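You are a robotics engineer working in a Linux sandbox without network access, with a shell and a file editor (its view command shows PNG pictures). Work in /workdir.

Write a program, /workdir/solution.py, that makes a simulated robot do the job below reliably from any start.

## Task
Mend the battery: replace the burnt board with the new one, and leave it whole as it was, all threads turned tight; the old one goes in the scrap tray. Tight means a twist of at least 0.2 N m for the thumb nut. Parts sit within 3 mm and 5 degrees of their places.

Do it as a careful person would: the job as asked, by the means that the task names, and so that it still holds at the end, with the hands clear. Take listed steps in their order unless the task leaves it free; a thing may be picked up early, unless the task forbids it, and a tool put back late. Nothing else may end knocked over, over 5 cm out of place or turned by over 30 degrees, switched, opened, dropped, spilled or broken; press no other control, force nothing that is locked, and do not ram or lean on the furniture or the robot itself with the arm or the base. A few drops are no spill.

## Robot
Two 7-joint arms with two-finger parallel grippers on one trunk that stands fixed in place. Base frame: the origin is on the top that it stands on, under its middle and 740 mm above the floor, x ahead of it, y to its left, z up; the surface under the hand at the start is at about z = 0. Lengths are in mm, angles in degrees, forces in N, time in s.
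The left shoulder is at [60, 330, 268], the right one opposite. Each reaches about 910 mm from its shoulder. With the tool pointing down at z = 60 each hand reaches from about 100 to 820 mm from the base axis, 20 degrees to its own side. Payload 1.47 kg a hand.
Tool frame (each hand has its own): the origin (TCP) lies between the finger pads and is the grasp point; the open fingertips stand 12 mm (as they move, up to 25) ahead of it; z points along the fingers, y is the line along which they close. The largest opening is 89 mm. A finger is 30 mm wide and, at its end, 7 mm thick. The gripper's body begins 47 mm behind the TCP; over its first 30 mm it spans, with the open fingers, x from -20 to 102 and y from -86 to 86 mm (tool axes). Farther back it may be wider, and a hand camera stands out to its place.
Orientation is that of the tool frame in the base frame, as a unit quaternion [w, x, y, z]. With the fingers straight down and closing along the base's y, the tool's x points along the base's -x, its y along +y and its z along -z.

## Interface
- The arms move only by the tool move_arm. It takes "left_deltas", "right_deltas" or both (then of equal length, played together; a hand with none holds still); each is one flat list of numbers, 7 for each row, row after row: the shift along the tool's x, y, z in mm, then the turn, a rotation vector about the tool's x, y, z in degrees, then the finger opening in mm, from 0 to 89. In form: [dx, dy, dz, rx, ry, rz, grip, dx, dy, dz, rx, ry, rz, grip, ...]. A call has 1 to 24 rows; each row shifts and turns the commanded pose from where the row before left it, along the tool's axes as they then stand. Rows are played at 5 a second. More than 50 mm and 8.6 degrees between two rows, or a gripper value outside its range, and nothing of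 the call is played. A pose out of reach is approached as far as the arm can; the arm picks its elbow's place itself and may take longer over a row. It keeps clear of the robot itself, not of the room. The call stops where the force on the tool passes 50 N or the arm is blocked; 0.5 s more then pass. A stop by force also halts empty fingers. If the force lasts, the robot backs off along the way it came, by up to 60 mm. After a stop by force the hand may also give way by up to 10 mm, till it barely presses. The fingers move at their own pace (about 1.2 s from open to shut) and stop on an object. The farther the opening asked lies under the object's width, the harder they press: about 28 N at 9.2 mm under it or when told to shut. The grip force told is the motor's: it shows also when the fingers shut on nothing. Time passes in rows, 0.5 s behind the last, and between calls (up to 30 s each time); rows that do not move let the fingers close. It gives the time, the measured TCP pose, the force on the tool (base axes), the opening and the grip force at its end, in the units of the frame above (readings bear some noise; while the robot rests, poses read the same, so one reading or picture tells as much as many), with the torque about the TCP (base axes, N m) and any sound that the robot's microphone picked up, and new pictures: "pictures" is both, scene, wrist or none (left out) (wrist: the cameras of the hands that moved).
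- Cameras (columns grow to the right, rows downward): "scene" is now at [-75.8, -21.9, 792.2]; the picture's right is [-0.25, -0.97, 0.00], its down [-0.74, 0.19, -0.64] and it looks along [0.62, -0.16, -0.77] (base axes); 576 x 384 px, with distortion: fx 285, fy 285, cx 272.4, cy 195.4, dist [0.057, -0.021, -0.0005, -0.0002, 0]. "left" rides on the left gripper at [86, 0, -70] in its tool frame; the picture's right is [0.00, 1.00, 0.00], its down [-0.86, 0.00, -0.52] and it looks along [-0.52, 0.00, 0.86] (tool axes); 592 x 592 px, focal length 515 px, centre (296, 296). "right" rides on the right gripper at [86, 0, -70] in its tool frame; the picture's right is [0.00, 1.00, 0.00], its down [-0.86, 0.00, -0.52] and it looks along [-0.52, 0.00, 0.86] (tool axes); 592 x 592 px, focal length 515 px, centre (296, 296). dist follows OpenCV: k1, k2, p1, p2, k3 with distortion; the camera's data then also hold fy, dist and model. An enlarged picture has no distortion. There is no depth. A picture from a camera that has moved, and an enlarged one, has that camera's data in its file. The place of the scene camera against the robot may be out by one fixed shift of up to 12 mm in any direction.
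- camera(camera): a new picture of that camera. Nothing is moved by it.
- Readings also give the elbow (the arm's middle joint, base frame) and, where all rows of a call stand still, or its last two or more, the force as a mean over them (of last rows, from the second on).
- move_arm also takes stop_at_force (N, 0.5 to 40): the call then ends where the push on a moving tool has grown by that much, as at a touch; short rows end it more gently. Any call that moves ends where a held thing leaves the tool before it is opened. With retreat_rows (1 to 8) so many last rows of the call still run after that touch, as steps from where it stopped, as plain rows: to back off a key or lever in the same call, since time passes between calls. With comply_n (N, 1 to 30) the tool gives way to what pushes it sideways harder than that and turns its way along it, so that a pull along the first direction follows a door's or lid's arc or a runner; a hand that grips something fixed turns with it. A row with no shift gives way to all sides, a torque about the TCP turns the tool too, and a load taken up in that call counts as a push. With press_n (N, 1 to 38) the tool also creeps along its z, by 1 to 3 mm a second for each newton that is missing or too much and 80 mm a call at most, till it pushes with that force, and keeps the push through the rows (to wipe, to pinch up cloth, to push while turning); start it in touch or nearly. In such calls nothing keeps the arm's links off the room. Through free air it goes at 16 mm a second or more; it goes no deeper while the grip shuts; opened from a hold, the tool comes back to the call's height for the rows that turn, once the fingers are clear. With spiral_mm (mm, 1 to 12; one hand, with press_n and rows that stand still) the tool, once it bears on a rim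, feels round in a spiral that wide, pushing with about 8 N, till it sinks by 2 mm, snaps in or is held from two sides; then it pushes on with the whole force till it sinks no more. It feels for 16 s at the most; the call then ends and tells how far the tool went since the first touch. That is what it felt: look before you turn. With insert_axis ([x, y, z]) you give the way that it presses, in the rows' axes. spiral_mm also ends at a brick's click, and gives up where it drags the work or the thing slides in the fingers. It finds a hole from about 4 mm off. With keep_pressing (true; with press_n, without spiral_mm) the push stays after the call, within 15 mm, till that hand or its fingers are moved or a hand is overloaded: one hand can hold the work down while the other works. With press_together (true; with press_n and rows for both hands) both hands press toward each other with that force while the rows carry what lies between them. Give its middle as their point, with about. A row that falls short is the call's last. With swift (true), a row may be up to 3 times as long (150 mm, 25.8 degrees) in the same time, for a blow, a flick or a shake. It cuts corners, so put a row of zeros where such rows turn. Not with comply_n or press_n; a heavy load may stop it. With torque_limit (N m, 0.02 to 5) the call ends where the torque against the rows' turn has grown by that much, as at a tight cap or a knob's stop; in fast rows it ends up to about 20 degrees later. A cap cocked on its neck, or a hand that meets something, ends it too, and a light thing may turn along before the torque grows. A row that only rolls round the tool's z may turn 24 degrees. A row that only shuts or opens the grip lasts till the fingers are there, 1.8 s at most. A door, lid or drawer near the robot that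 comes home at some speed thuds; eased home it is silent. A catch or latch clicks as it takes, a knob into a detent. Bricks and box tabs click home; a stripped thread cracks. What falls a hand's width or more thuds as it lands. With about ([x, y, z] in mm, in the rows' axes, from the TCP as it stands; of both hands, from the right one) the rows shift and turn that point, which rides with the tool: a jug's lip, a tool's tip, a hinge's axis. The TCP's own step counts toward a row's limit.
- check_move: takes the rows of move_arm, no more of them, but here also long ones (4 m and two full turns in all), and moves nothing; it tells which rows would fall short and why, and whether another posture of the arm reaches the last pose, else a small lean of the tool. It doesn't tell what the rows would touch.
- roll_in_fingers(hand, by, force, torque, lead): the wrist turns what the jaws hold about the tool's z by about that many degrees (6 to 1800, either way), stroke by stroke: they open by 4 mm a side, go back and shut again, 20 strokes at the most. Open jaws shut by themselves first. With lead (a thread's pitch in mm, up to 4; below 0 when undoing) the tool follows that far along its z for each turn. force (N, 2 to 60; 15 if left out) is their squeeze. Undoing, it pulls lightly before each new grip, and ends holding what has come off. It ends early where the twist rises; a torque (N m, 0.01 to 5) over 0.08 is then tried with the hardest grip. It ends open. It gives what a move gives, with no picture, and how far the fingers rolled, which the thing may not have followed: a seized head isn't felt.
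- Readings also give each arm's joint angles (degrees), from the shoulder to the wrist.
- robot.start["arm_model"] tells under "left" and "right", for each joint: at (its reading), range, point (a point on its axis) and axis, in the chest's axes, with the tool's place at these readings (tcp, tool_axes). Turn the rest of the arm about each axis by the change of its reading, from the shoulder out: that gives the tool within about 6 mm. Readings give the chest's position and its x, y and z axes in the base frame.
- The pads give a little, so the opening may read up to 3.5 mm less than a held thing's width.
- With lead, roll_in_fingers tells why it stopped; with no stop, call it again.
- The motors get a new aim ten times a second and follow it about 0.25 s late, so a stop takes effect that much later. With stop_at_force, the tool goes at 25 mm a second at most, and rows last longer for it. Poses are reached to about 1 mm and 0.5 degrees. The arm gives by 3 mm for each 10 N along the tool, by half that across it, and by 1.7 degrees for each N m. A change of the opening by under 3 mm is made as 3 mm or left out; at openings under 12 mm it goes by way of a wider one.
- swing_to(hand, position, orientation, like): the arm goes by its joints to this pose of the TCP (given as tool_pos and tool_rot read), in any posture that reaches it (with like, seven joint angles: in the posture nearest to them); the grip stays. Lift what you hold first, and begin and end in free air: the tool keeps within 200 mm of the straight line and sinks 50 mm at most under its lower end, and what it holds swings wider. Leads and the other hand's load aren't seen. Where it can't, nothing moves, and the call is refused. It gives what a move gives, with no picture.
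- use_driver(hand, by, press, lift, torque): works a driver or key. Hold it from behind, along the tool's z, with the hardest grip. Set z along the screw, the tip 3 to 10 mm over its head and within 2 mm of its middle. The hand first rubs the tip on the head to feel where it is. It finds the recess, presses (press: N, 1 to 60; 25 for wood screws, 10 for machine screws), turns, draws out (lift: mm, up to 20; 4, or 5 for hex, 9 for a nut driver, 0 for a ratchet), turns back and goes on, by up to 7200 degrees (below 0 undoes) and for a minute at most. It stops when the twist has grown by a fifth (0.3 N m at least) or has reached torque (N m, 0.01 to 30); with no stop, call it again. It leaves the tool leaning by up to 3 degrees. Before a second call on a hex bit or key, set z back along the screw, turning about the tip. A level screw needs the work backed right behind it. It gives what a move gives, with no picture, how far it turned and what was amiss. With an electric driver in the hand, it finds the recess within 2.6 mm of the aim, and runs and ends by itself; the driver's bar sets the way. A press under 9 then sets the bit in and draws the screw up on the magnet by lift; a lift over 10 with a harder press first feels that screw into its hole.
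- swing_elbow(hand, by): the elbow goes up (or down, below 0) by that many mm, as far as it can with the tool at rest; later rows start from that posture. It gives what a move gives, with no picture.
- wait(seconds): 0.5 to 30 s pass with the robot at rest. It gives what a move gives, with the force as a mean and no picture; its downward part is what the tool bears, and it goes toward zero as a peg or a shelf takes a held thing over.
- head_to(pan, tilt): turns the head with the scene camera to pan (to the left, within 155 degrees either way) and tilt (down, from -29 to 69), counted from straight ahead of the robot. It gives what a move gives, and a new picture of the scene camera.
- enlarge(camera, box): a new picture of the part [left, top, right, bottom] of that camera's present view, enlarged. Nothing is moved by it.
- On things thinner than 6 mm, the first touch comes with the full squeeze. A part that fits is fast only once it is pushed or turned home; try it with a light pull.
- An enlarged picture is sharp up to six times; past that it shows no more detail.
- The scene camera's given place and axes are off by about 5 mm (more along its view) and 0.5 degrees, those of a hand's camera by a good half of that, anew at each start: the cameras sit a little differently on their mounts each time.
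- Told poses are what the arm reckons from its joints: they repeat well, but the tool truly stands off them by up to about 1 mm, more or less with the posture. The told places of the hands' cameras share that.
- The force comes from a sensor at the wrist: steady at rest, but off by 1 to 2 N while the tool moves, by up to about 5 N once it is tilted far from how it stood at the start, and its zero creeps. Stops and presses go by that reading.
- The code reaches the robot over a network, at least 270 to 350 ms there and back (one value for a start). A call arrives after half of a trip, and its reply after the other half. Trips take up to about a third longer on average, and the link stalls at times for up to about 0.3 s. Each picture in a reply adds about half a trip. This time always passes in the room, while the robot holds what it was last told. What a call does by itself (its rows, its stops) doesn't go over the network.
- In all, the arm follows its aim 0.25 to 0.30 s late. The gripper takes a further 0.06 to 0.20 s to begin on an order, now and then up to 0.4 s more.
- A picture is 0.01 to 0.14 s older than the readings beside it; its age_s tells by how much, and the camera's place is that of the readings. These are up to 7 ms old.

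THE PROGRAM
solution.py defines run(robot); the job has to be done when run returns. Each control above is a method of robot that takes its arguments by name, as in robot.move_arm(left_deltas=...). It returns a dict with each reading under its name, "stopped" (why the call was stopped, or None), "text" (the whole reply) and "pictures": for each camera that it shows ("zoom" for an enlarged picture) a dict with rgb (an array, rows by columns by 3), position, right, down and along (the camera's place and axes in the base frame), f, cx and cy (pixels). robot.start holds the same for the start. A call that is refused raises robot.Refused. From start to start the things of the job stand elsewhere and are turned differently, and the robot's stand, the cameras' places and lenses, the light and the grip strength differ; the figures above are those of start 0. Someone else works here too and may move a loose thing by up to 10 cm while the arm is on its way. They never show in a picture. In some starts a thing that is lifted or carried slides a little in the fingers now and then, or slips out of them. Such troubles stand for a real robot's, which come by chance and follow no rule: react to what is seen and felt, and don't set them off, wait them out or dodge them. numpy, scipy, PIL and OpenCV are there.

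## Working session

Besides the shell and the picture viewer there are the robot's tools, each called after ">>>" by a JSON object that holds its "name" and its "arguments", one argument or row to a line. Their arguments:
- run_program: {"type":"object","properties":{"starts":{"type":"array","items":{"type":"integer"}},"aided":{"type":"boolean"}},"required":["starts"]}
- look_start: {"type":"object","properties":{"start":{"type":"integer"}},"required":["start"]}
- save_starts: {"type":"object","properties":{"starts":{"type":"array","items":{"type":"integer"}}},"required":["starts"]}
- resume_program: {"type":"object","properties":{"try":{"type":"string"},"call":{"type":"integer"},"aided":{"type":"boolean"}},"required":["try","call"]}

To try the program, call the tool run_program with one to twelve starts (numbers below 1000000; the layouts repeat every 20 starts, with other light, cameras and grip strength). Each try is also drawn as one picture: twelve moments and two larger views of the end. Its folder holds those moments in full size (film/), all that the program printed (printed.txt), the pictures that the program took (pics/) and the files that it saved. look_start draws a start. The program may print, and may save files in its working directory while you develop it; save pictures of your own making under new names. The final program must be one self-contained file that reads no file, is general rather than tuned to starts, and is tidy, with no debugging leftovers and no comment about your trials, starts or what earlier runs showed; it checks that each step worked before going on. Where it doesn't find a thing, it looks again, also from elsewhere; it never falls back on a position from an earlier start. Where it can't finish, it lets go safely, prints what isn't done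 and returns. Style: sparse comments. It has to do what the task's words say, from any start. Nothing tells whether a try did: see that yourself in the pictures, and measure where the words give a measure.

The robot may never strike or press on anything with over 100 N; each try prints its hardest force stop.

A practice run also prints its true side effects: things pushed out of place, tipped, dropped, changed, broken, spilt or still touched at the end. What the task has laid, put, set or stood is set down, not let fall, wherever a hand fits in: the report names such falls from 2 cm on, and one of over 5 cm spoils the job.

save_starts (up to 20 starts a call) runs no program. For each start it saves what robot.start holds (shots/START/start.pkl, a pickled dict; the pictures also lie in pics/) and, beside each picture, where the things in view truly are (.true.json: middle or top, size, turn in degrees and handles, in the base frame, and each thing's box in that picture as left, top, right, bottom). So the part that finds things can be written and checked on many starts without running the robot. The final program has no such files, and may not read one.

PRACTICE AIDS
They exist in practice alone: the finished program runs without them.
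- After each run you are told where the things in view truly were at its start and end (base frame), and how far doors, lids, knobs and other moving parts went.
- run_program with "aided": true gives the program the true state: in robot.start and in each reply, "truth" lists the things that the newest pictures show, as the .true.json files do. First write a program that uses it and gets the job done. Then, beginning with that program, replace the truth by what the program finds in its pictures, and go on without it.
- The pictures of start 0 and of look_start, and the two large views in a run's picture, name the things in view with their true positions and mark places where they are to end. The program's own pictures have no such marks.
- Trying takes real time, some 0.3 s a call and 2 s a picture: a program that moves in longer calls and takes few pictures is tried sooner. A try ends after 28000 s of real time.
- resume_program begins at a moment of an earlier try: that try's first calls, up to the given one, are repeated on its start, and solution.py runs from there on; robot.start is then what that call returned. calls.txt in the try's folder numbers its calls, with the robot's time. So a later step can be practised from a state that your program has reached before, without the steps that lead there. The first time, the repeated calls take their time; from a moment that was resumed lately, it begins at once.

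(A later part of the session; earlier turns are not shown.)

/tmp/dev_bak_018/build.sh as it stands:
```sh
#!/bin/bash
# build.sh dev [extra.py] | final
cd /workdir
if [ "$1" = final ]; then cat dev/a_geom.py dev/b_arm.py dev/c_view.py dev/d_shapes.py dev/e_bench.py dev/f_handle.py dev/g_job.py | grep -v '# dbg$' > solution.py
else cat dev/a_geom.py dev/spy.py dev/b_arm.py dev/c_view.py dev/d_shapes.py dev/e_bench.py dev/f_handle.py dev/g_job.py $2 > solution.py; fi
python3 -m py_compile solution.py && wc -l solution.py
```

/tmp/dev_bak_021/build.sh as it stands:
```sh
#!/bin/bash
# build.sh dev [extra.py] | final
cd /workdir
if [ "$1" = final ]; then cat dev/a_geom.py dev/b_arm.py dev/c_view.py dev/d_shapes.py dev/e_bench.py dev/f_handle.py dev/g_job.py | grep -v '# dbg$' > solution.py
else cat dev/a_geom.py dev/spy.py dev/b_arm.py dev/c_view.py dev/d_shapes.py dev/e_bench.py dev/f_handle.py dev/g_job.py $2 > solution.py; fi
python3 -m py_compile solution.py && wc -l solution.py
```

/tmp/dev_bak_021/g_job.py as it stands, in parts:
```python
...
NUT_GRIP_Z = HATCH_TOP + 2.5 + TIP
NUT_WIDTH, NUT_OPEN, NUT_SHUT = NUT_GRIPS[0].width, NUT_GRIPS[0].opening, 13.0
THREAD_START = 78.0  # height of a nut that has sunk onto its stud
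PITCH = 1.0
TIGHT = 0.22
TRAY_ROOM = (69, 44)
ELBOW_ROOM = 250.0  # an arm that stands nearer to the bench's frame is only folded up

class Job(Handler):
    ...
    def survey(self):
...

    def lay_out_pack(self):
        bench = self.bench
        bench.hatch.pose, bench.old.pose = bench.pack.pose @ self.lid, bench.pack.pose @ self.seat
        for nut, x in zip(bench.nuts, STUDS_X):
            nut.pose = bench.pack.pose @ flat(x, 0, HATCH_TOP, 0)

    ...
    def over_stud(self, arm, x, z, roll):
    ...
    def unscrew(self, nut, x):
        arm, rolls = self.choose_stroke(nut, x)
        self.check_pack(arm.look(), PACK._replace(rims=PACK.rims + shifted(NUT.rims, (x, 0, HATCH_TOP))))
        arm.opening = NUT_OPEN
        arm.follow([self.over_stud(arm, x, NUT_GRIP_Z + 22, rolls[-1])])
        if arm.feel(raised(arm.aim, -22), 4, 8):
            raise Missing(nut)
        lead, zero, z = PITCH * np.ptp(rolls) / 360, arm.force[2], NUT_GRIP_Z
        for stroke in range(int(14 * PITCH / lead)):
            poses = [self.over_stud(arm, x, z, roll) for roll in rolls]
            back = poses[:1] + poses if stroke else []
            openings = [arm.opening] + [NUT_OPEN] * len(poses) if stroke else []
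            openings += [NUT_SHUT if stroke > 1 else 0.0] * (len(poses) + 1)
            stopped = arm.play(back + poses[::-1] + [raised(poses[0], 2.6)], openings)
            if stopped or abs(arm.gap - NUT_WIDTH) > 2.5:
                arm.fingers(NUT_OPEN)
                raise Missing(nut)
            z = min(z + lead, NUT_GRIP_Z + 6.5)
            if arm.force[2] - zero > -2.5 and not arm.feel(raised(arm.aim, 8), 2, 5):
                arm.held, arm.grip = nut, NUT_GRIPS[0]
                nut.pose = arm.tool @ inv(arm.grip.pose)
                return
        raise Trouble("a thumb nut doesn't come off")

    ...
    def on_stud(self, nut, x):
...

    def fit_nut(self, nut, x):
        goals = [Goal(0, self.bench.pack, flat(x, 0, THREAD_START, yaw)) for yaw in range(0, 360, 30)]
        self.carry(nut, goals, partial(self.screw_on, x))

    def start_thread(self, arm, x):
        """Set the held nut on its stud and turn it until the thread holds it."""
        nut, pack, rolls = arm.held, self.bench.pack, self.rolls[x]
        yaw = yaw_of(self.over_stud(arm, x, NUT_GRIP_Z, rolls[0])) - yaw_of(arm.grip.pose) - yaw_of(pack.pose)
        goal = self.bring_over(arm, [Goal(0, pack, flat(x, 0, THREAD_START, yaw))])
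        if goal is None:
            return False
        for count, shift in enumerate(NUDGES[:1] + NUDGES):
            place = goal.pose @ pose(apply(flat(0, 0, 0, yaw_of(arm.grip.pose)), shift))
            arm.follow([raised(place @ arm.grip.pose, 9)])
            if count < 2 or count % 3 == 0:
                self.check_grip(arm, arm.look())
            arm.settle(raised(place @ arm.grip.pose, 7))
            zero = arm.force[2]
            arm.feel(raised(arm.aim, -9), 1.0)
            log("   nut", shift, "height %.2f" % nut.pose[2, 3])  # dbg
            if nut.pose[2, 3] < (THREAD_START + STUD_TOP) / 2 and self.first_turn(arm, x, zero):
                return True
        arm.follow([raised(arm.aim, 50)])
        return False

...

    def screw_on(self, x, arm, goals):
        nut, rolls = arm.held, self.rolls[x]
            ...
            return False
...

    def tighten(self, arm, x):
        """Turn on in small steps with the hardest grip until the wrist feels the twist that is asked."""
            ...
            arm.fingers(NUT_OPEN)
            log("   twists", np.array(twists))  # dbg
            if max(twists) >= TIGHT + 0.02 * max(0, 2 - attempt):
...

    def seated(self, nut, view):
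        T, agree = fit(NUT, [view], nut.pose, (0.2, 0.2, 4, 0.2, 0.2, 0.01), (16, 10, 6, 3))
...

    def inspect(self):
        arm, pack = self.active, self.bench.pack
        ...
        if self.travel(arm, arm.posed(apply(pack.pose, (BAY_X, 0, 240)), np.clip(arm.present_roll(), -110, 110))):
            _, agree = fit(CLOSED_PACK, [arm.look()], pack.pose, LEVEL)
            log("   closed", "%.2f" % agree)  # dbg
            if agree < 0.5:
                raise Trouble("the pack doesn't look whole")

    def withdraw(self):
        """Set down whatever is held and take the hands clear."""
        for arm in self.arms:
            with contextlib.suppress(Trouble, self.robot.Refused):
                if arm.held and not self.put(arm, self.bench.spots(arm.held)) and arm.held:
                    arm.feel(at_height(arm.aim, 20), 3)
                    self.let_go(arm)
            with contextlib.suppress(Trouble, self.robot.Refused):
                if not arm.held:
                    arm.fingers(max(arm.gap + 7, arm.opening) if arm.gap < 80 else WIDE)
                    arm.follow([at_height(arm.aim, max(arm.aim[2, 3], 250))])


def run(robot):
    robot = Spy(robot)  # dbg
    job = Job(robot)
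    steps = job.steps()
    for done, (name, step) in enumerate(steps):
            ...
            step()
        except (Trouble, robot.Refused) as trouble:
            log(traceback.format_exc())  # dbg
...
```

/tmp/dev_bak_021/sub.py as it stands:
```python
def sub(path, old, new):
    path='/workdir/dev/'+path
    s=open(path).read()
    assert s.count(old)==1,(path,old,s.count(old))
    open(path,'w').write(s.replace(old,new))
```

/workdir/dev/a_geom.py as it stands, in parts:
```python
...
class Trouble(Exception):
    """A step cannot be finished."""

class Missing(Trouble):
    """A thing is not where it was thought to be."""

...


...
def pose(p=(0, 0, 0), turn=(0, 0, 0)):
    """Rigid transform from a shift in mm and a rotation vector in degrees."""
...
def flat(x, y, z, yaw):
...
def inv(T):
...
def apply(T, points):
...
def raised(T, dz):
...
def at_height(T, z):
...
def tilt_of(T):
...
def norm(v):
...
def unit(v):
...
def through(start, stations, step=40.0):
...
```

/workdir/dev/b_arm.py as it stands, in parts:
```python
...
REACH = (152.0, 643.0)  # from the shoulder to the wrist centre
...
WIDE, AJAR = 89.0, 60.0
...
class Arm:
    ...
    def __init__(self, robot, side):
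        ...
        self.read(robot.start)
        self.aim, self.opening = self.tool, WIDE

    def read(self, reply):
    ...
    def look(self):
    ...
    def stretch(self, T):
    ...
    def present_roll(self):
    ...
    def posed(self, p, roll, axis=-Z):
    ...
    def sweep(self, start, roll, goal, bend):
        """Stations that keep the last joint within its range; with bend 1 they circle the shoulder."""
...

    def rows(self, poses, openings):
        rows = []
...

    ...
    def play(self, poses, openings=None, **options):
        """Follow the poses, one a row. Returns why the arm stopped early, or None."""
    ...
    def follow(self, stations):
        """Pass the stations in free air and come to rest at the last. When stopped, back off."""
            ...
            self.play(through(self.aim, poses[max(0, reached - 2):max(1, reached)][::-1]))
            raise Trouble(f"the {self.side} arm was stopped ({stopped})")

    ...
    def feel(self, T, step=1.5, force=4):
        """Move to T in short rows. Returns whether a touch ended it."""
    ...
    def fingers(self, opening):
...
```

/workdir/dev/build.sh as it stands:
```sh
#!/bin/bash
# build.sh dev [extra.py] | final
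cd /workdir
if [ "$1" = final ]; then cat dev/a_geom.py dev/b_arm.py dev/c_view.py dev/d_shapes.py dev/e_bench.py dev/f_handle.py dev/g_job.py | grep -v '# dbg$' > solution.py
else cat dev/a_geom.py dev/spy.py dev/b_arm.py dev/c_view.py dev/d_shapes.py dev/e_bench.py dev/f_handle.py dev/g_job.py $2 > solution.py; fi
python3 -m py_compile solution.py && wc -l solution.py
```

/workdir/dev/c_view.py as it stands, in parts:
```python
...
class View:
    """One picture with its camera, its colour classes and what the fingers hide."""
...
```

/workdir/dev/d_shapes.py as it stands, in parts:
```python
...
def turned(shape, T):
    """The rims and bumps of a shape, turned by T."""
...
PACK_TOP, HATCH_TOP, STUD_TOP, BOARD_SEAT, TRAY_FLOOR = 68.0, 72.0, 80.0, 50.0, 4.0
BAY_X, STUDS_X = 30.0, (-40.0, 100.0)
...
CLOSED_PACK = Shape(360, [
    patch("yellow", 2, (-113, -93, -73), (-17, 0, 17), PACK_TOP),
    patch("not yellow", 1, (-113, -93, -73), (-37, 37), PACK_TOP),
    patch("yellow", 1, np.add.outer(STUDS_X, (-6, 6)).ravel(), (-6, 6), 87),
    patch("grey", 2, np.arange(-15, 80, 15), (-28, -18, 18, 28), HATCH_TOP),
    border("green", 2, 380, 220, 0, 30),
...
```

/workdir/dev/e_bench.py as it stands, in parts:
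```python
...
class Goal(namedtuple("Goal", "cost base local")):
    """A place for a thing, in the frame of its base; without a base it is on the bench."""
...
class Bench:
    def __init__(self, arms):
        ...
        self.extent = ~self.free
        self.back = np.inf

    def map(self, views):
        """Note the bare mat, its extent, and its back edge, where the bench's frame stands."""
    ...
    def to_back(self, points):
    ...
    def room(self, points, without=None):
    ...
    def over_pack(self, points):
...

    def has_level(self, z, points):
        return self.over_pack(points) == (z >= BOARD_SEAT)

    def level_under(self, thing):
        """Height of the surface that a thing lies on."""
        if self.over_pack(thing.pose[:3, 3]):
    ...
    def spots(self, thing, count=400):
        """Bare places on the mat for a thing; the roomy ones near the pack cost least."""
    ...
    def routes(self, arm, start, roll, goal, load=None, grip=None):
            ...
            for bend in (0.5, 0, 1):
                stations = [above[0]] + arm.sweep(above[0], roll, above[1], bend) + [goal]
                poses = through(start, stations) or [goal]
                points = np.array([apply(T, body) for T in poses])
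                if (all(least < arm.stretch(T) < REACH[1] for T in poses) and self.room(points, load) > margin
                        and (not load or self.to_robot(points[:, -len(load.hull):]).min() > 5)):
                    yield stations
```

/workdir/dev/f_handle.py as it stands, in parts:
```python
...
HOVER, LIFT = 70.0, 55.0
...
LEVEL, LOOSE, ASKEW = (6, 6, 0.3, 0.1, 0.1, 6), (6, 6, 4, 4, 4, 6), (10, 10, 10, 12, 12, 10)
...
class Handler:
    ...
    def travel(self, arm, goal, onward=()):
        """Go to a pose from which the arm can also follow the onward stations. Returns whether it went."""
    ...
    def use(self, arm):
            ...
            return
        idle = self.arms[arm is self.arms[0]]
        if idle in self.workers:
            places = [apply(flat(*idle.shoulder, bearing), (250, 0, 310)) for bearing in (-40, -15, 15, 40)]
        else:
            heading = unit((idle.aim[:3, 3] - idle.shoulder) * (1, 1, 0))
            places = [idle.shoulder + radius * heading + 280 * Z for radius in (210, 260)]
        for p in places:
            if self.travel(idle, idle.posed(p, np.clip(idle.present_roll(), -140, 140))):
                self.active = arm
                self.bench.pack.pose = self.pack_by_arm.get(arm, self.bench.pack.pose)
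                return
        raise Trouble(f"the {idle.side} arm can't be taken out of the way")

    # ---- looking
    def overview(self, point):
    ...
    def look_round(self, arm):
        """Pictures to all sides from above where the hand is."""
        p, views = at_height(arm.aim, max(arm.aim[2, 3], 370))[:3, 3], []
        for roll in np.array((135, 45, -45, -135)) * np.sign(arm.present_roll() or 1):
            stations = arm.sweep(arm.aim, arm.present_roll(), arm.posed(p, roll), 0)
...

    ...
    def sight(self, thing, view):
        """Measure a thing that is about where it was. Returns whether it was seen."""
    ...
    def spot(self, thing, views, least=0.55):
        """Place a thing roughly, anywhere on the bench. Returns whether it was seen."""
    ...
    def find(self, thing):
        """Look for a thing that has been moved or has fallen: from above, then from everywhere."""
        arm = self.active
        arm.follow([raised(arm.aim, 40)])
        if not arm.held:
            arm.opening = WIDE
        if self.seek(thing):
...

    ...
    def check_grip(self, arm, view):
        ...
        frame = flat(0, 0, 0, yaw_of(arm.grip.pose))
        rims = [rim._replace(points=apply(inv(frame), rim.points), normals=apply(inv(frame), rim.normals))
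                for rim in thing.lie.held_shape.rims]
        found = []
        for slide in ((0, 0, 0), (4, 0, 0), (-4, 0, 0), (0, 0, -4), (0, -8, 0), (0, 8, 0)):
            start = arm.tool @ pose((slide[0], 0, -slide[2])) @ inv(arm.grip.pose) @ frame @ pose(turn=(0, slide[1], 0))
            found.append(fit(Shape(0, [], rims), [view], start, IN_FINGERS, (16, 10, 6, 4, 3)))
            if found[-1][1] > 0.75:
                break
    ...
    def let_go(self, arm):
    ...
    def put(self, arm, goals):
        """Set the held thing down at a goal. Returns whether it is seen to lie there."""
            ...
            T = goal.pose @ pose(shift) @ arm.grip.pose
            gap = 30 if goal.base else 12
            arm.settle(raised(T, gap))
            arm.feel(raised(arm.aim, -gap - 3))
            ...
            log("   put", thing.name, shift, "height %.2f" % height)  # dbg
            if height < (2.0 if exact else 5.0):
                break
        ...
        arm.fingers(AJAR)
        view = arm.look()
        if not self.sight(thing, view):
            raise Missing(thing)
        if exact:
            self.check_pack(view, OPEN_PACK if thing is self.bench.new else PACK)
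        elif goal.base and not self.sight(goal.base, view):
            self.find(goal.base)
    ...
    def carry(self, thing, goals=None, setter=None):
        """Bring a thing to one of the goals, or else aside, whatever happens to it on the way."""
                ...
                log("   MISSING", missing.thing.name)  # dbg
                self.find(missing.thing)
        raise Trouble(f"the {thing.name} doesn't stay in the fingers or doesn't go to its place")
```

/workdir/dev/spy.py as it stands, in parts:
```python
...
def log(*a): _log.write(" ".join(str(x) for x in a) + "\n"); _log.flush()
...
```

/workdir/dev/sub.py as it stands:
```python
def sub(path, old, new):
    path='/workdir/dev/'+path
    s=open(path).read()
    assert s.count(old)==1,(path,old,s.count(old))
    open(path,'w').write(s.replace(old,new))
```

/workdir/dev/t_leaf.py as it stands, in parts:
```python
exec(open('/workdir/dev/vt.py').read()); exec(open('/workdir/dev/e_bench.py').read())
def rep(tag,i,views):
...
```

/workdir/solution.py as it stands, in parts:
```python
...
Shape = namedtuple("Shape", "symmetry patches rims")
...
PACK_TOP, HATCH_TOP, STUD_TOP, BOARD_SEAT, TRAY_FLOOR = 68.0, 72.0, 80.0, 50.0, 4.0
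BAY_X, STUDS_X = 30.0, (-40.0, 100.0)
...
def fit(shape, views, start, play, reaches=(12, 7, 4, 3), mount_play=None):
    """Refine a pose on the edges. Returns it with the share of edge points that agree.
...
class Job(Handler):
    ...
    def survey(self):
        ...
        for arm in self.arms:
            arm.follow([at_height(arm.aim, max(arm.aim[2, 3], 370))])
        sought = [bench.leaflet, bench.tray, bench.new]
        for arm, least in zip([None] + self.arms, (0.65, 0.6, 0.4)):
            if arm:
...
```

View /workdir/tmp/a.png

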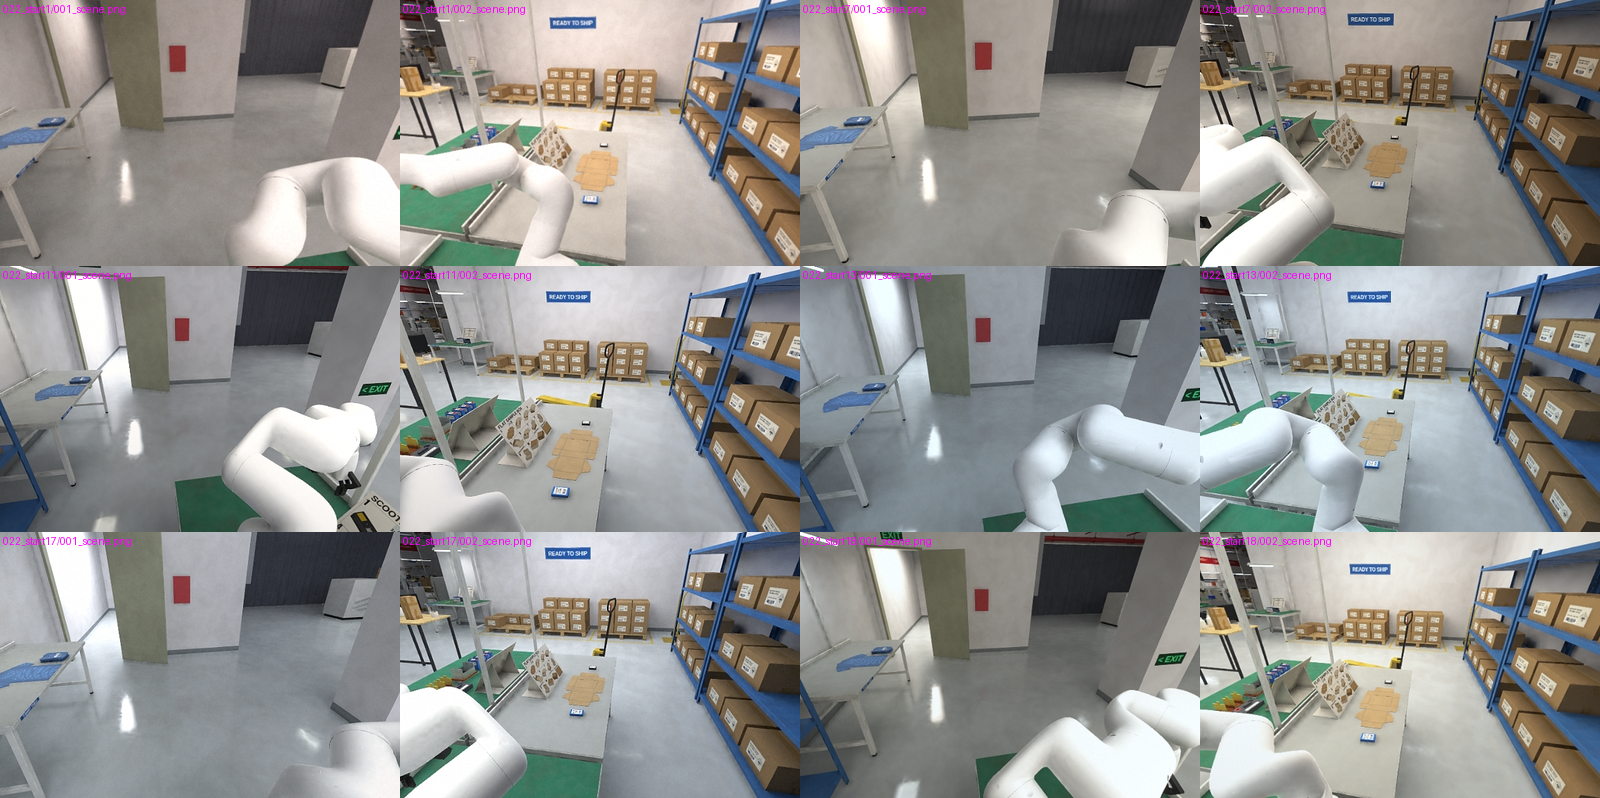

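```bash
cd /workdir/dev; python3 - <<'E'
from sub import sub
sub('a_geom.py','''class Missing(Trouble):''','''class Bump(Trouble):
    """An arm has met something in what was thought to be free air."""


class Missing(Trouble):''')
sub('b_arm.py','''            raise Trouble(f"the {self.side} arm was stopped ({stopped})")''','''            raise Bump(f"the {self.side} arm was stopped ({stopped})")''')
sub('b_arm.py','''        self.aim, self.opening = self.tool, WIDE
''','''        self.aim = self.first_tool = self.tool
        self.opening = WIDE
''')
sub('b_arm.py','''    def rows(self, poses, openings):''','''    def reckon(self, joints):
        """The tool's pose at these joint angles."""
        model, T = self.robot.start["arm_model"][self.side], np.eye(4)
        points = np.add(model["point"], self.robot.start["chest position"])
        for point, axis, angle in zip(points, np.array(model["axis"]), np.subtract(joints, model["at"])):
            T = T @ pose(point, axis * angle) @ pose(-point)
        return T @ self.first_tool

    def tuck(self):
        """Draw the hand up and in by the forearm and the wrist alone, so that the elbow stays where it is."""
        def sprawl(joints):
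            T = self.reckon(joints)
            p = T[:3, 3] - self.shoulder
            return np.hypot(norm(p[:2]) - 250, p[2] - 330) + tilt_of(T)

        q = self.joints
        postures = [[*q[:3], elbow, q[4], wrist, q[6]] for elbow in range(35, 120, 5) for wrist in range(90, 170, 10)]
        for joints in sorted(postures, key=sprawl)[:24:4]:
            T = self.reckon(joints)
            x, y, z, w = Rotation.from_matrix(T[:3, :3]).as_quat().tolist()
            with contextlib.suppress(self.robot.Refused):
                self.read(self.robot.swing_to(hand=self.side, position=T[:3, 3].tolist(), orientation=[w, x, y, z],
                                              like=joints))
                self.aim = self.tool
                return

    def rows(self, poses, openings):''')

sub('e_bench.py','''        self.back = np.inf
''','''        self.back = np.inf
        self.headroom = 12.0  # kept when crossing over things; it grows with each bump
''')
sub('e_bench.py','''    def has_level(self, z, points):
        return self.over_pack(points) == (z >= BOARD_SEAT)
''','''    def has_level(self, z, points):
        if z == BOARD_SEAT:
            return (abs(apply(inv(self.pack.pose @ pose(BAY_X * X)), points)[..., :2]) < (55, 32)).all(-1)
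        return self.over_pack(points) == (z > BOARD_SEAT)
''')
sub('e_bench.py','''                stations = [above[0]] + arm.sweep(above[0], roll, above[1], bend) + [goal]
                poses = through(start, stations) or [goal]
                points = np.array([apply(T, body) for T in poses])
                if (all(least < arm.stretch(T) < REACH[1] for T in poses) and self.room(points, load) > margin
''','''                stations = [above[0]] + arm.sweep(above[0], roll, above[1], bend) + [goal]
                poses = through(start, stations) or [goal]
                points = np.array([apply(T, body) for T in poses])
                crossing = np.array([apply(T, body) for T in through(above[0], stations[1:-1], 20) or [goal]])
                if (all(least < arm.stretch(T) < REACH[1] for T in poses) and self.room(points, load) > margin
                        and self.room(crossing, load) > self.headroom
''')

sub('f_handle.py','''        idle = self.arms[arm is self.arms[0]]
        if idle in self.workers:
            places = [apply(flat(*idle.shoulder, bearing), (250, 0, 310)) for bearing in (-40, -15, 15, 40)]
        else:
            heading = unit((idle.aim[:3, 3] - idle.shoulder) * (1, 1, 0))
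            places = [idle.shoulder + radius * heading + 280 * Z for radius in (210, 260)]
        for p in places:
            if self.travel(idle, idle.posed(p, np.clip(idle.present_roll(), -140, 140))):
                self.active = arm
                self.bench.pack.pose = self.pack_by_arm.get(arm, self.bench.pack.pose)
                return
        raise Trouble(f"the {idle.side} arm can't be taken out of the way")
''','''        for idle in self.workers:
            if idle is not arm:
                self.park(idle)
        self.active = arm
        self.bench.pack.pose = self.pack_by_arm.get(arm, self.bench.pack.pose)

    def park(self, arm):
        for bearing in (50, 30, 10, -15, -40):
            place = apply(flat(*arm.shoulder, arm.sign * bearing), (250, 0, 310))
            if self.travel(arm, arm.posed(place, np.clip(arm.present_roll(), -140, 140))):
                return
        raise Trouble(f"the {arm.side} arm can't be taken out of the way")
''')
sub('f_handle.py','''        p, views = at_height(arm.aim, max(arm.aim[2, 3], 370))[:3, 3], []
''','''        arm.follow([at_height(arm.aim, max(arm.aim[2, 3], 370))])
        p, views = arm.aim[:3, 3], []
''')
sub('f_handle.py','''        rims = [rim._replace(points=apply(inv(frame), rim.points), normals=apply(inv(frame), rim.normals))
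                for rim in thing.lie.held_shape.rims]
        found = []
''','''        shape, found = turned(thing.lie.held_shape, inv(frame)), []
''')
sub('f_handle.py','''fit(Shape(0, [], rims), [view], start''','''fit(shape, [view], start''')
sub('f_handle.py','''            if found[-1][1] > 0.75:''','''            if found[-1][1] > 0.82:''')
sub('f_handle.py','''            if height < (2.0 if exact else 5.0):''','''            if height < (2.0 if exact else 10.0):''')
sub('f_handle.py','''            gap = 30 if goal.base else 12
''','''            gap = 30 if goal.base else 15
''')
sub('f_handle.py','''                self.find(missing.thing)
        raise Trouble''','''                self.find(missing.thing)
            except Bump:
                log("   BUMP")  # dbg
                self.bench.headroom += 25
                if self.bench.headroom > 80:
                    raise
        raise Trouble''')
E
grep -n "def survey" -A 20 g_job.py | head -5
```

```text
43:    def survey(self):
44-        bench, start = self.bench, self.robot.start["pictures"]
45-        views = [View(start[arm.side], arm) for arm in self.arms] + [View(start["scene"]), self.overview((380, 0))]
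46-        for arm in self.arms:
47-            arm.follow([at_height(arm.aim, max(arm.aim[2, 3], 370))])
```

```bash
cd /workdir/dev; python3 - <<'E'
import re
from sub import sub
s=open('g_job.py').read()
a=s.index('    def survey(self):'); b=s.index('    def lay_out_pack(self):')
s=s[:a]+'''    def survey(self):
        bench, start = self.bench, self.robot.start["pictures"]
        views = [View(start[arm.side], arm) for arm in self.arms] + [View(start["scene"]), self.overview((380, 0))]
        self.search_bench([bench.pack], views)
        self.workers = [arm for arm in self.arms if bench.to_back(arm.shoulder) > ELBOW_ROOM] or self.arms
        log("   back", bench.back, [arm.side for arm in self.workers])  # dbg
        for arm in self.arms:
            if arm not in self.workers:
                arm.tuck()
                views.append(self.overview((450, 100 * arm.sign)))
        self.search_bench([bench.leaflet, bench.tray, bench.new], views)
        self.lay_out_pack()

    def search_bench(self, things, views):
        """Place the things roughly, and add views from elsewhere as long as one is missing."""
        for arm, least in ((None, 0.65), (self.workers[0], 0.6), (self.workers[-1], 0.4)):
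            if arm:
                views += self.look_round(arm) + [self.overview((380, 150 * arm.sign))]
            things = [thing for thing in things if not self.spot(thing, views, least)]
            if self.bench.pack.pose is not None:
                self.bench.map(views)
            if not things:
                return
        raise Missing(things[0])

'''+s[b:]
a=s.index('    def fit_nut(self'); b=s.index('    def start_thread(self')
s=s[:a]+'''    def fit_nut(self, nut, x):
        goals = [Goal(0, self.bench.pack, flat(x, 0, THREAD_START, yaw)) for yaw in range(0, 360, 30)]
        for _ in range(4):
            self.carry(nut, goals, partial(self.start_thread, x))
            arm = self.active
            try:
                seated = self.screw_down(arm, x) > FEWEST_TURNS
                if seated:
                    self.tighten(arm, x)
                arm.fingers(NUT_OPEN)
                arm.follow([raised(arm.aim, HOVER)])
                nut.pose = self.bench.pack.pose @ flat(x, 0, HATCH_TOP, 0)
                if seated:
                    return
                self.unscrew(nut, x)
            except Missing:
                self.find(nut)
        raise Trouble("a thumb nut doesn't go down its thread")

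'''+s[b:]
a=s.index('    def screw_on(self'); b=s.index('    def tighten(self')
s=s[:a]+'''    def screw_down(self, arm, x):
        """Turn the nut that has just taken the thread until it stops. Returns how many turns it made in all."""
        nut, rolls = arm.held, self.rolls[x]
        turns, stops = np.ptp(rolls) / 360, 0
        arm.held = None
        arm.fingers(NUT_OPEN)
        arm.follow([self.over_stud(arm, x, NUT_GRIP_Z + 4.5, rolls[-1])])
        while turns < 10 and stops < (1 if turns > FEWEST_TURNS else 3):
            z = NUT_GRIP_Z + max(0, 5.2 - PITCH * turns)
            back = [self.over_stud(arm, x, z, roll) for roll in np.linspace(arm.present_roll(), rolls[0], len(rolls))]
            arm.play(back + back[-1:], [NUT_OPEN] * len(back) + [NUT_SHUT])
            if abs(arm.gap - NUT_WIDTH) > 2.5:
                arm.fingers(NUT_OPEN)
                raise Missing(nut)
            stopped = arm.play([self.over_stud(arm, x, z, roll) for roll in rolls[1:]], torque_limit=0.15)
            stops = stops + 1 if stopped else 0
            turns += (arm.present_roll() - rolls[0]) / 360
        log("   turns %.2f" % turns)  # dbg
        return turns

'''+s[b:]
a=s.index('    def seated(self'); b=s.index('    def inspect(self')
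s=s[:a]+s[b:]
a=s.index('    def withdraw(self'); b=s.index('def run(robot)')
s=s[:a]+'''    def withdraw(self):
        """Set down whatever is held and take the hands clear."""
        for arm in self.workers:
            with contextlib.suppress(Trouble, self.robot.Refused):
                if arm.held:
                    self.put(arm, self.bench.spots(arm.held))
            with contextlib.suppress(Trouble, self.robot.Refused):
                if arm.held:
                    arm.feel(at_height(arm.aim, 20), 3)
                    self.let_go(arm)
            with contextlib.suppress(Trouble, self.robot.Refused):
                if not arm.held and arm.aim[2, 3] < 250:
                    arm.fingers(min(arm.gap + 7, WIDE))
                    arm.follow([at_height(arm.aim, 250)])


'''+s[b:]
open('g_job.py','w').write(s)
sub('g_job.py','    def start_thread(self, arm, x):','    def start_thread(self, x, arm, goals):')
sub('g_job.py','PITCH = 1.0\n','PITCH = 1.0\nFEWEST_TURNS = 4.5  # a nut that stops sooner is jammed\n')
sub('g_job.py','is only folded up','is only tucked away')
sub('g_job.py','''                nut.pose = arm.tool @ inv(arm.grip.pose)
                return
''','''                arm.follow([raised(arm.aim, 40)])
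                return
''')
sub('g_job.py','''            arm.fingers(NUT_OPEN)
            log("   twists"''','''            log("   twists"''')
E
sed -n '/def start_thread/,/def first_turn/p' g_job.py; cd ..; dev/build.sh dev
```

```text
    def start_thread(self, x, arm, goals):
        """Set the held nut on its stud and turn it until the thread holds it."""
        nut, pack, rolls = arm.held, self.bench.pack, self.rolls[x]
        yaw = yaw_of(self.over_stud(arm, x, NUT_GRIP_Z, rolls[0])) - yaw_of(arm.grip.pose) - yaw_of(pack.pose)
        goal = self.bring_over(arm, [Goal(0, pack, flat(x, 0, THREAD_START, yaw))])
        if goal is None:
            return False
        for count, shift in enumerate(NUDGES[:1] + NUDGES):
            place = goal.pose @ pose(apply(flat(0, 0, 0, yaw_of(arm.grip.pose)), shift))
            arm.follow([raised(place @ arm.grip.pose, 9)])
            if count < 2 or count % 3 == 0:
                self.check_grip(arm, arm.look())
            arm.settle(raised(place @ arm.grip.pose, 7))
            zero = arm.force[2]
            arm.feel(raised(arm.aim, -9), 1.0)
            log("   nut", shift, "height %.2f" % nut.pose[2, 3])  # dbg
            if nut.pose[2, 3] < (THREAD_START + STUD_TOP) / 2 and self.first_turn(arm, x, zero):
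                return True
        arm.follow([raised(arm.aim, 50)])
        return False

    def first_turn(self, arm, x, zero):
1599 solution.py
```

```bash
cd /workdir/dev; python3 - <<'E'
from sub import sub
sub('g_job.py','def start_thread(self, x, arm, goals):','def start_thread(self, x, arm, _):')
sub('g_job.py','''            _, agree = fit(CLOSED_PACK, [arm.look()], pack.pose, LEVEL)
            log("   closed", "%.2f" % agree)  # dbg
            if agree < 0.5:
''','''            view = arm.look()
            _, agree = fit(CLOSED_PACK, [view], pack.pose, LEVEL)
            log("   closed", "%.2f" % agree)  # dbg
            nuts = zip(self.bench.nuts, STUDS_X)
            if agree < 0.5 or not all(self.sight(nut, view) and self.on_stud(nut, x) for nut, x in nuts):
''')
sub('g_job.py','except (Trouble, robot.Refused) as trouble:','except Exception as trouble:')
E
cat x_short.py; cd ..; dev/build.sh dev dev/x_short.py
```

```text
_steps = Job.steps
Job.steps = lambda self: _steps(self)[:2]
1605 solution.py
```

>>> {"name": "run_program", "arguments": {
  "starts": [106,126,146,166,100,105,109,110],
  "aided": true
}}

```text
start 106: the program ran to its end; ended at 37 s after 20 calls; force stops 0; side effects: none; picture: runs/023_start106/film.png
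truly, at the start (base frame, mm): new board middle [835.0, 110.0, 8.0], turned 108.0 degrees; service hatch middle [530.0, 40.0, 79.0], turned 180.0 degrees; thumb nut middle [600.0, 40.0, 79.0], turned 180.0 degrees; thumb nut middle [460.0, 40.0, 79.0], turned 180.0 degrees; scrap top [250.0, 99.0, 4.0], turned -146.0 degrees; leaflet middle [604.0, -224.0, 133.0], turned -160.0 degrees; scooter pack middle [560.0, 40.0, 44.0], turned 180.0 degrees; scrap tray middle [250.0, 99.0, 15.0], turned -146.0 degrees
truly, at the end (base frame, mm): service hatch middle [530.0, 40.0, 79.0], turned 180.0 degrees; thumb nut middle [460.0, 40.0, 79.0], turned 180.0 degrees; scooter pack middle [560.0, 40.0, 44.0], turned 180.0 degrees; leaflet middle [604.0, -224.0, 133.0], turned -160.0 degrees; scrap tray middle [250.0, 99.0, 15.0], turned -146.0 degrees
The new board is in, the pack is closed with both nuts tight, and the burnt board is in the tray.

start 126: the program ran to its end; ended at 39 s after 20 calls; force stops 0; side effects: none; picture: runs/023_start126/film.png
truly, at the start (base frame, mm): new board middle [835.0, 110.0, 8.0], turned 108.0 degrees; service hatch middle [530.0, 40.0, 79.0], turned 180.0 degrees; thumb nut middle [600.0, 40.0, 79.0], turned 180.0 degrees; thumb nut middle [460.0, 40.0, 79.0], turned 180.0 degrees; scrap top [250.0, 99.0, 4.0], turned -146.0 degrees; scrap tray middle [250.0, 99.0, 15.0], turned -146.0 degrees; leaflet middle [604.0, -224.0, 133.0], turned -160.0 degrees; scooter pack middle [560.0, 40.0, 44.0], turned 180.0 degrees
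truly, at the end (base frame, mm): new board middle [835.0, 110.0, 8.0], turned 108.0 degrees; service hatch middle [530.0, 40.0, 79.0], turned 180.0 degrees; thumb nut middle [600.0, 40.0, 79.0], turned 180.0 degrees; thumb nut middle [460.0, 40.0, 79.0], turned 180.0 degrees; scrap top [250.0, 99.0, 4.0], turned -146.0 degrees; scooter pack middle [560.0, 40.0, 44.0], turned 180.0 degrees; scrap tray middle [250.0, 99.0, 15.0], turned -146.0 degrees; leaflet middle [604.0, -224.0, 133.0], turned -160.0 degrees
The new board is in, the pack is closed with both nuts tight, and the burnt board is in the tray.

start 146: the program ran to its end; ended at 38 s after 20 calls; force stops 0; side effects: none; picture: runs/023_start146/film.png
truly, at the start (base frame, mm): new board middle [835.0, 110.0, 8.0], turned 108.0 degrees; service hatch middle [530.0, 40.0, 79.0], turned -180.0 degrees; thumb nut middle [600.0, 40.0, 79.0], turned -180.0 degrees; thumb nut middle [460.0, 40.0, 79.0], turned -180.0 degrees; scrap top [250.0, 99.0, 4.0], turned -146.0 degrees; scooter pack middle [560.0, 40.0, 44.0], turned -180.0 degrees; leaflet middle [604.0, -224.0, 133.0], turned -160.0 degrees; scrap tray middle [250.0, 99.0, 15.0], turned -146.0 degrees
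truly, at the end (base frame, mm): new board middle [835.0, 110.0, 8.0], turned 108.0 degrees; service hatch middle [530.0, 40.0, 79.0], turned -180.0 degrees; thumb nut middle [600.0, 40.0, 79.0], turned -180.0 degrees; thumb nut middle [460.0, 40.0, 79.0], turned -180.0 degrees; scrap top [250.0, 99.0, 4.0], turned -146.0 degrees; scooter pack middle [560.0, 40.0, 44.0], turned -180.0 degrees; leaflet middle [604.0, -224.0, 133.0], turned -160.0 degrees; scrap tray middle [250.0, 99.0, 15.0], turned -146.0 degrees
The new board is in, the pack is closed with both nuts tight, and the burnt board is in the tray.

start 166: the program ran to its end; ended at 37 s after 20 calls; force stops 0; side effects: none; picture: runs/023_start166/film.png
truly, at the start (base frame, mm): new board middle [835.0, 110.0, 8.0], turned 108.0 degrees; service hatch middle [530.0, 40.0, 79.0], turned 180.0 degrees; thumb nut middle [600.0, 40.0, 79.0], turned 180.0 degrees; thumb nut middle [460.0, 40.0, 79.0], turned 180.0 degrees; scrap top [250.0, 99.0, 4.0], turned -146.0 degrees; scooter pack middle [560.0, 40.0, 44.0], turned 180.0 degrees; scrap tray middle [250.0, 99.0, 15.0], turned -146.0 degrees; leaflet middle [604.0, -224.0, 133.0], turned -160.0 degrees
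truly, at the end (base frame, mm): new board middle [835.0, 110.0, 8.0], turned 108.0 degrees; service hatch middle [530.0, 40.0, 79.0], turned 180.0 degrees; thumb nut middle [600.0, 40.0, 79.0], turned 180.0 degrees; thumb nut middle [460.0, 40.0, 79.0], turned 180.0 degrees; scrap top [250.0, 99.0, 4.0], turned -146.0 degrees; scooter pack middle [560.0, 40.0, 44.0], turned 180.0 degrees; scrap tray middle [250.0, 99.0, 15.0], turned -146.0 degrees; leaflet middle [604.0, -224.0, 133.0], turned -160.0 degrees
The new board is in, the pack is closed with both nuts tight, and the burnt board is in the tray.

start 100: the program ran to its end; ended at 39 s after 20 calls; force stops 0; side effects: none; picture: runs/023_start100/film.png
truly, at the start (base frame, mm): new board middle [386.0, -210.0, 8.0], turned 16.0 degrees; service hatch middle [570.0, -40.0, 79.0], turned 0.0 degrees; thumb nut middle [500.0, -40.0, 79.0], turned 0.0 degrees; thumb nut middle [640.0, -40.0, 79.0], turned 0.0 degrees; scrap top [873.0, -109.0, 4.0], turned 27.0 degrees; scooter pack middle [540.0, -40.0, 44.0], turned 0.0 degrees; leaflet middle [661.0, 206.0, 133.0], turned -16.0 degrees
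truly, at the end (base frame, mm): new board middle [386.0, -210.0, 8.0], turned 16.0 degrees; service hatch middle [570.0, -40.0, 79.0], turned 0.0 degrees; thumb nut middle [500.0, -40.0, 79.0], turned 0.0 degrees; thumb nut middle [640.0, -40.0, 79.0], turned 0.0 degrees; scrap top [873.0, -109.0, 4.0], turned 27.0 degrees; scooter pack middle [540.0, -40.0, 44.0], turned 0.0 degrees; leaflet middle [661.0, 206.0, 133.0], turned -16.0 degrees; scrap tray middle [873.0, -109.0, 15.0], turned 27.0 degrees
The new board is in, the pack is closed with both nuts tight, and the burnt board is in the tray.

start 105: the program ran to its end; ended at 40 s after 20 calls; force stops 0; side effects: none; picture: runs/023_start105/film.png
truly, at the start (base frame, mm): new board middle [282.0, -103.0, 8.0], turned 54.0 degrees; service hatch middle [570.0, -40.0, 79.0], turned 0.0 degrees; thumb nut middle [500.0, -40.0, 79.0], turned 0.0 degrees; thumb nut middle [640.0, -40.0, 79.0], turned 0.0 degrees; scrap top [875.0, -126.0, 4.0], turned -29.0 degrees; leaflet middle [679.0, 201.0, 133.0], turned 17.0 degrees; scooter pack middle [540.0, -40.0, 44.0], turned 0.0 degrees
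truly, at the end (base frame, mm): new board middle [282.0, -103.0, 8.0], turned 54.0 degrees; service hatch middle [570.0, -40.0, 79.0], turned 0.0 degrees; thumb nut middle [500.0, -40.0, 79.0], turned 0.0 degrees; thumb nut middle [640.0, -40.0, 79.0], turned 0.0 degrees; scrap top [875.0, -126.0, 4.0], turned -29.0 degrees; scooter pack middle [540.0, -40.0, 44.0], turned 0.0 degrees; leaflet middle [679.0, 201.0, 133.0], turned 17.0 degrees; scrap tray middle [875.0, -126.0, 15.0], turned -29.0 degrees
The new board is in, the pack is closed with both nuts tight, and the burnt board is in the tray.

start 109: the program ran to its end; ended at 39 s after 20 calls; force stops 0; side effects: none; picture: runs/023_start109/film.png
truly, at the start (base frame, mm): new board middle [242.0, -164.0, 8.0], turned -152.0 degrees; service hatch middle [570.0, -40.0, 79.0], turned 0.0 degrees; thumb nut middle [500.0, -40.0, 79.0], turned 0.0 degrees; thumb nut middle [640.0, -40.0, 79.0], turned 0.0 degrees; scrap top [806.0, -163.0, 4.0], turned 32.0 degrees; scooter pack middle [540.0, -40.0, 44.0], turned 0.0 degrees
truly, at the end (base frame, mm): new board middle [242.0, -164.0, 8.0], turned -152.0 degrees; service hatch middle [570.0, -40.0, 79.0], turned 0.0 degrees; thumb nut middle [500.0, -40.0, 79.0], turned 0.0 degrees; thumb nut middle [640.0, -40.0, 79.0], turned 0.0 degrees; scooter pack middle [540.0, -40.0, 44.0], turned 0.0 degrees; leaflet middle [742.0, 205.0, 133.0], turned 1.0 degrees; scrap tray middle [806.0, -163.0, 15.0], turned 32.0 degrees
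The new board is in, the pack is closed with both nuts tight, and the burnt board is in the tray.

start 110: the program ran to its end; ended at 39 s after 20 calls; force stops 0; side effects: none; picture: runs/023_start110/film.png
truly, at the start (base frame, mm): new board middle [271.0, -40.0, 8.0], turned -142.0 degrees; service hatch middle [570.0, -40.0, 79.0], turned 0.0 degrees; thumb nut middle [500.0, -40.0, 79.0], turned 0.0 degrees; thumb nut middle [640.0, -40.0, 79.0], turned 0.0 degrees; scrap top [872.0, -102.0, 4.0], turned -4.0 degrees; scooter pack middle [540.0, -40.0, 44.0], turned 0.0 degrees; leaflet middle [563.0, 204.0, 133.0], turned 14.0 degrees
truly, at the end (base frame, mm): new board middle [271.0, -40.0, 8.0], turned -142.0 degrees; service hatch middle [570.0, -40.0, 79.0], turned 0.0 degrees; thumb nut middle [500.0, -40.0, 79.0], turned 0.0 degrees; thumb nut middle [640.0, -40.0, 79.0], turned 0.0 degrees; scrap top [872.0, -102.0, 4.0], turned -4.0 degrees; scooter pack middle [540.0, -40.0, 44.0], turned 0.0 degrees; leaflet middle [563.0, 204.0, 133.0], turned 14.0 degrees; scrap tray middle [872.0, -102.0, 15.0], turned -4.0 degrees
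The new board is in, the pack is closed with both nuts tight, and the burnt board is in the tray.
```

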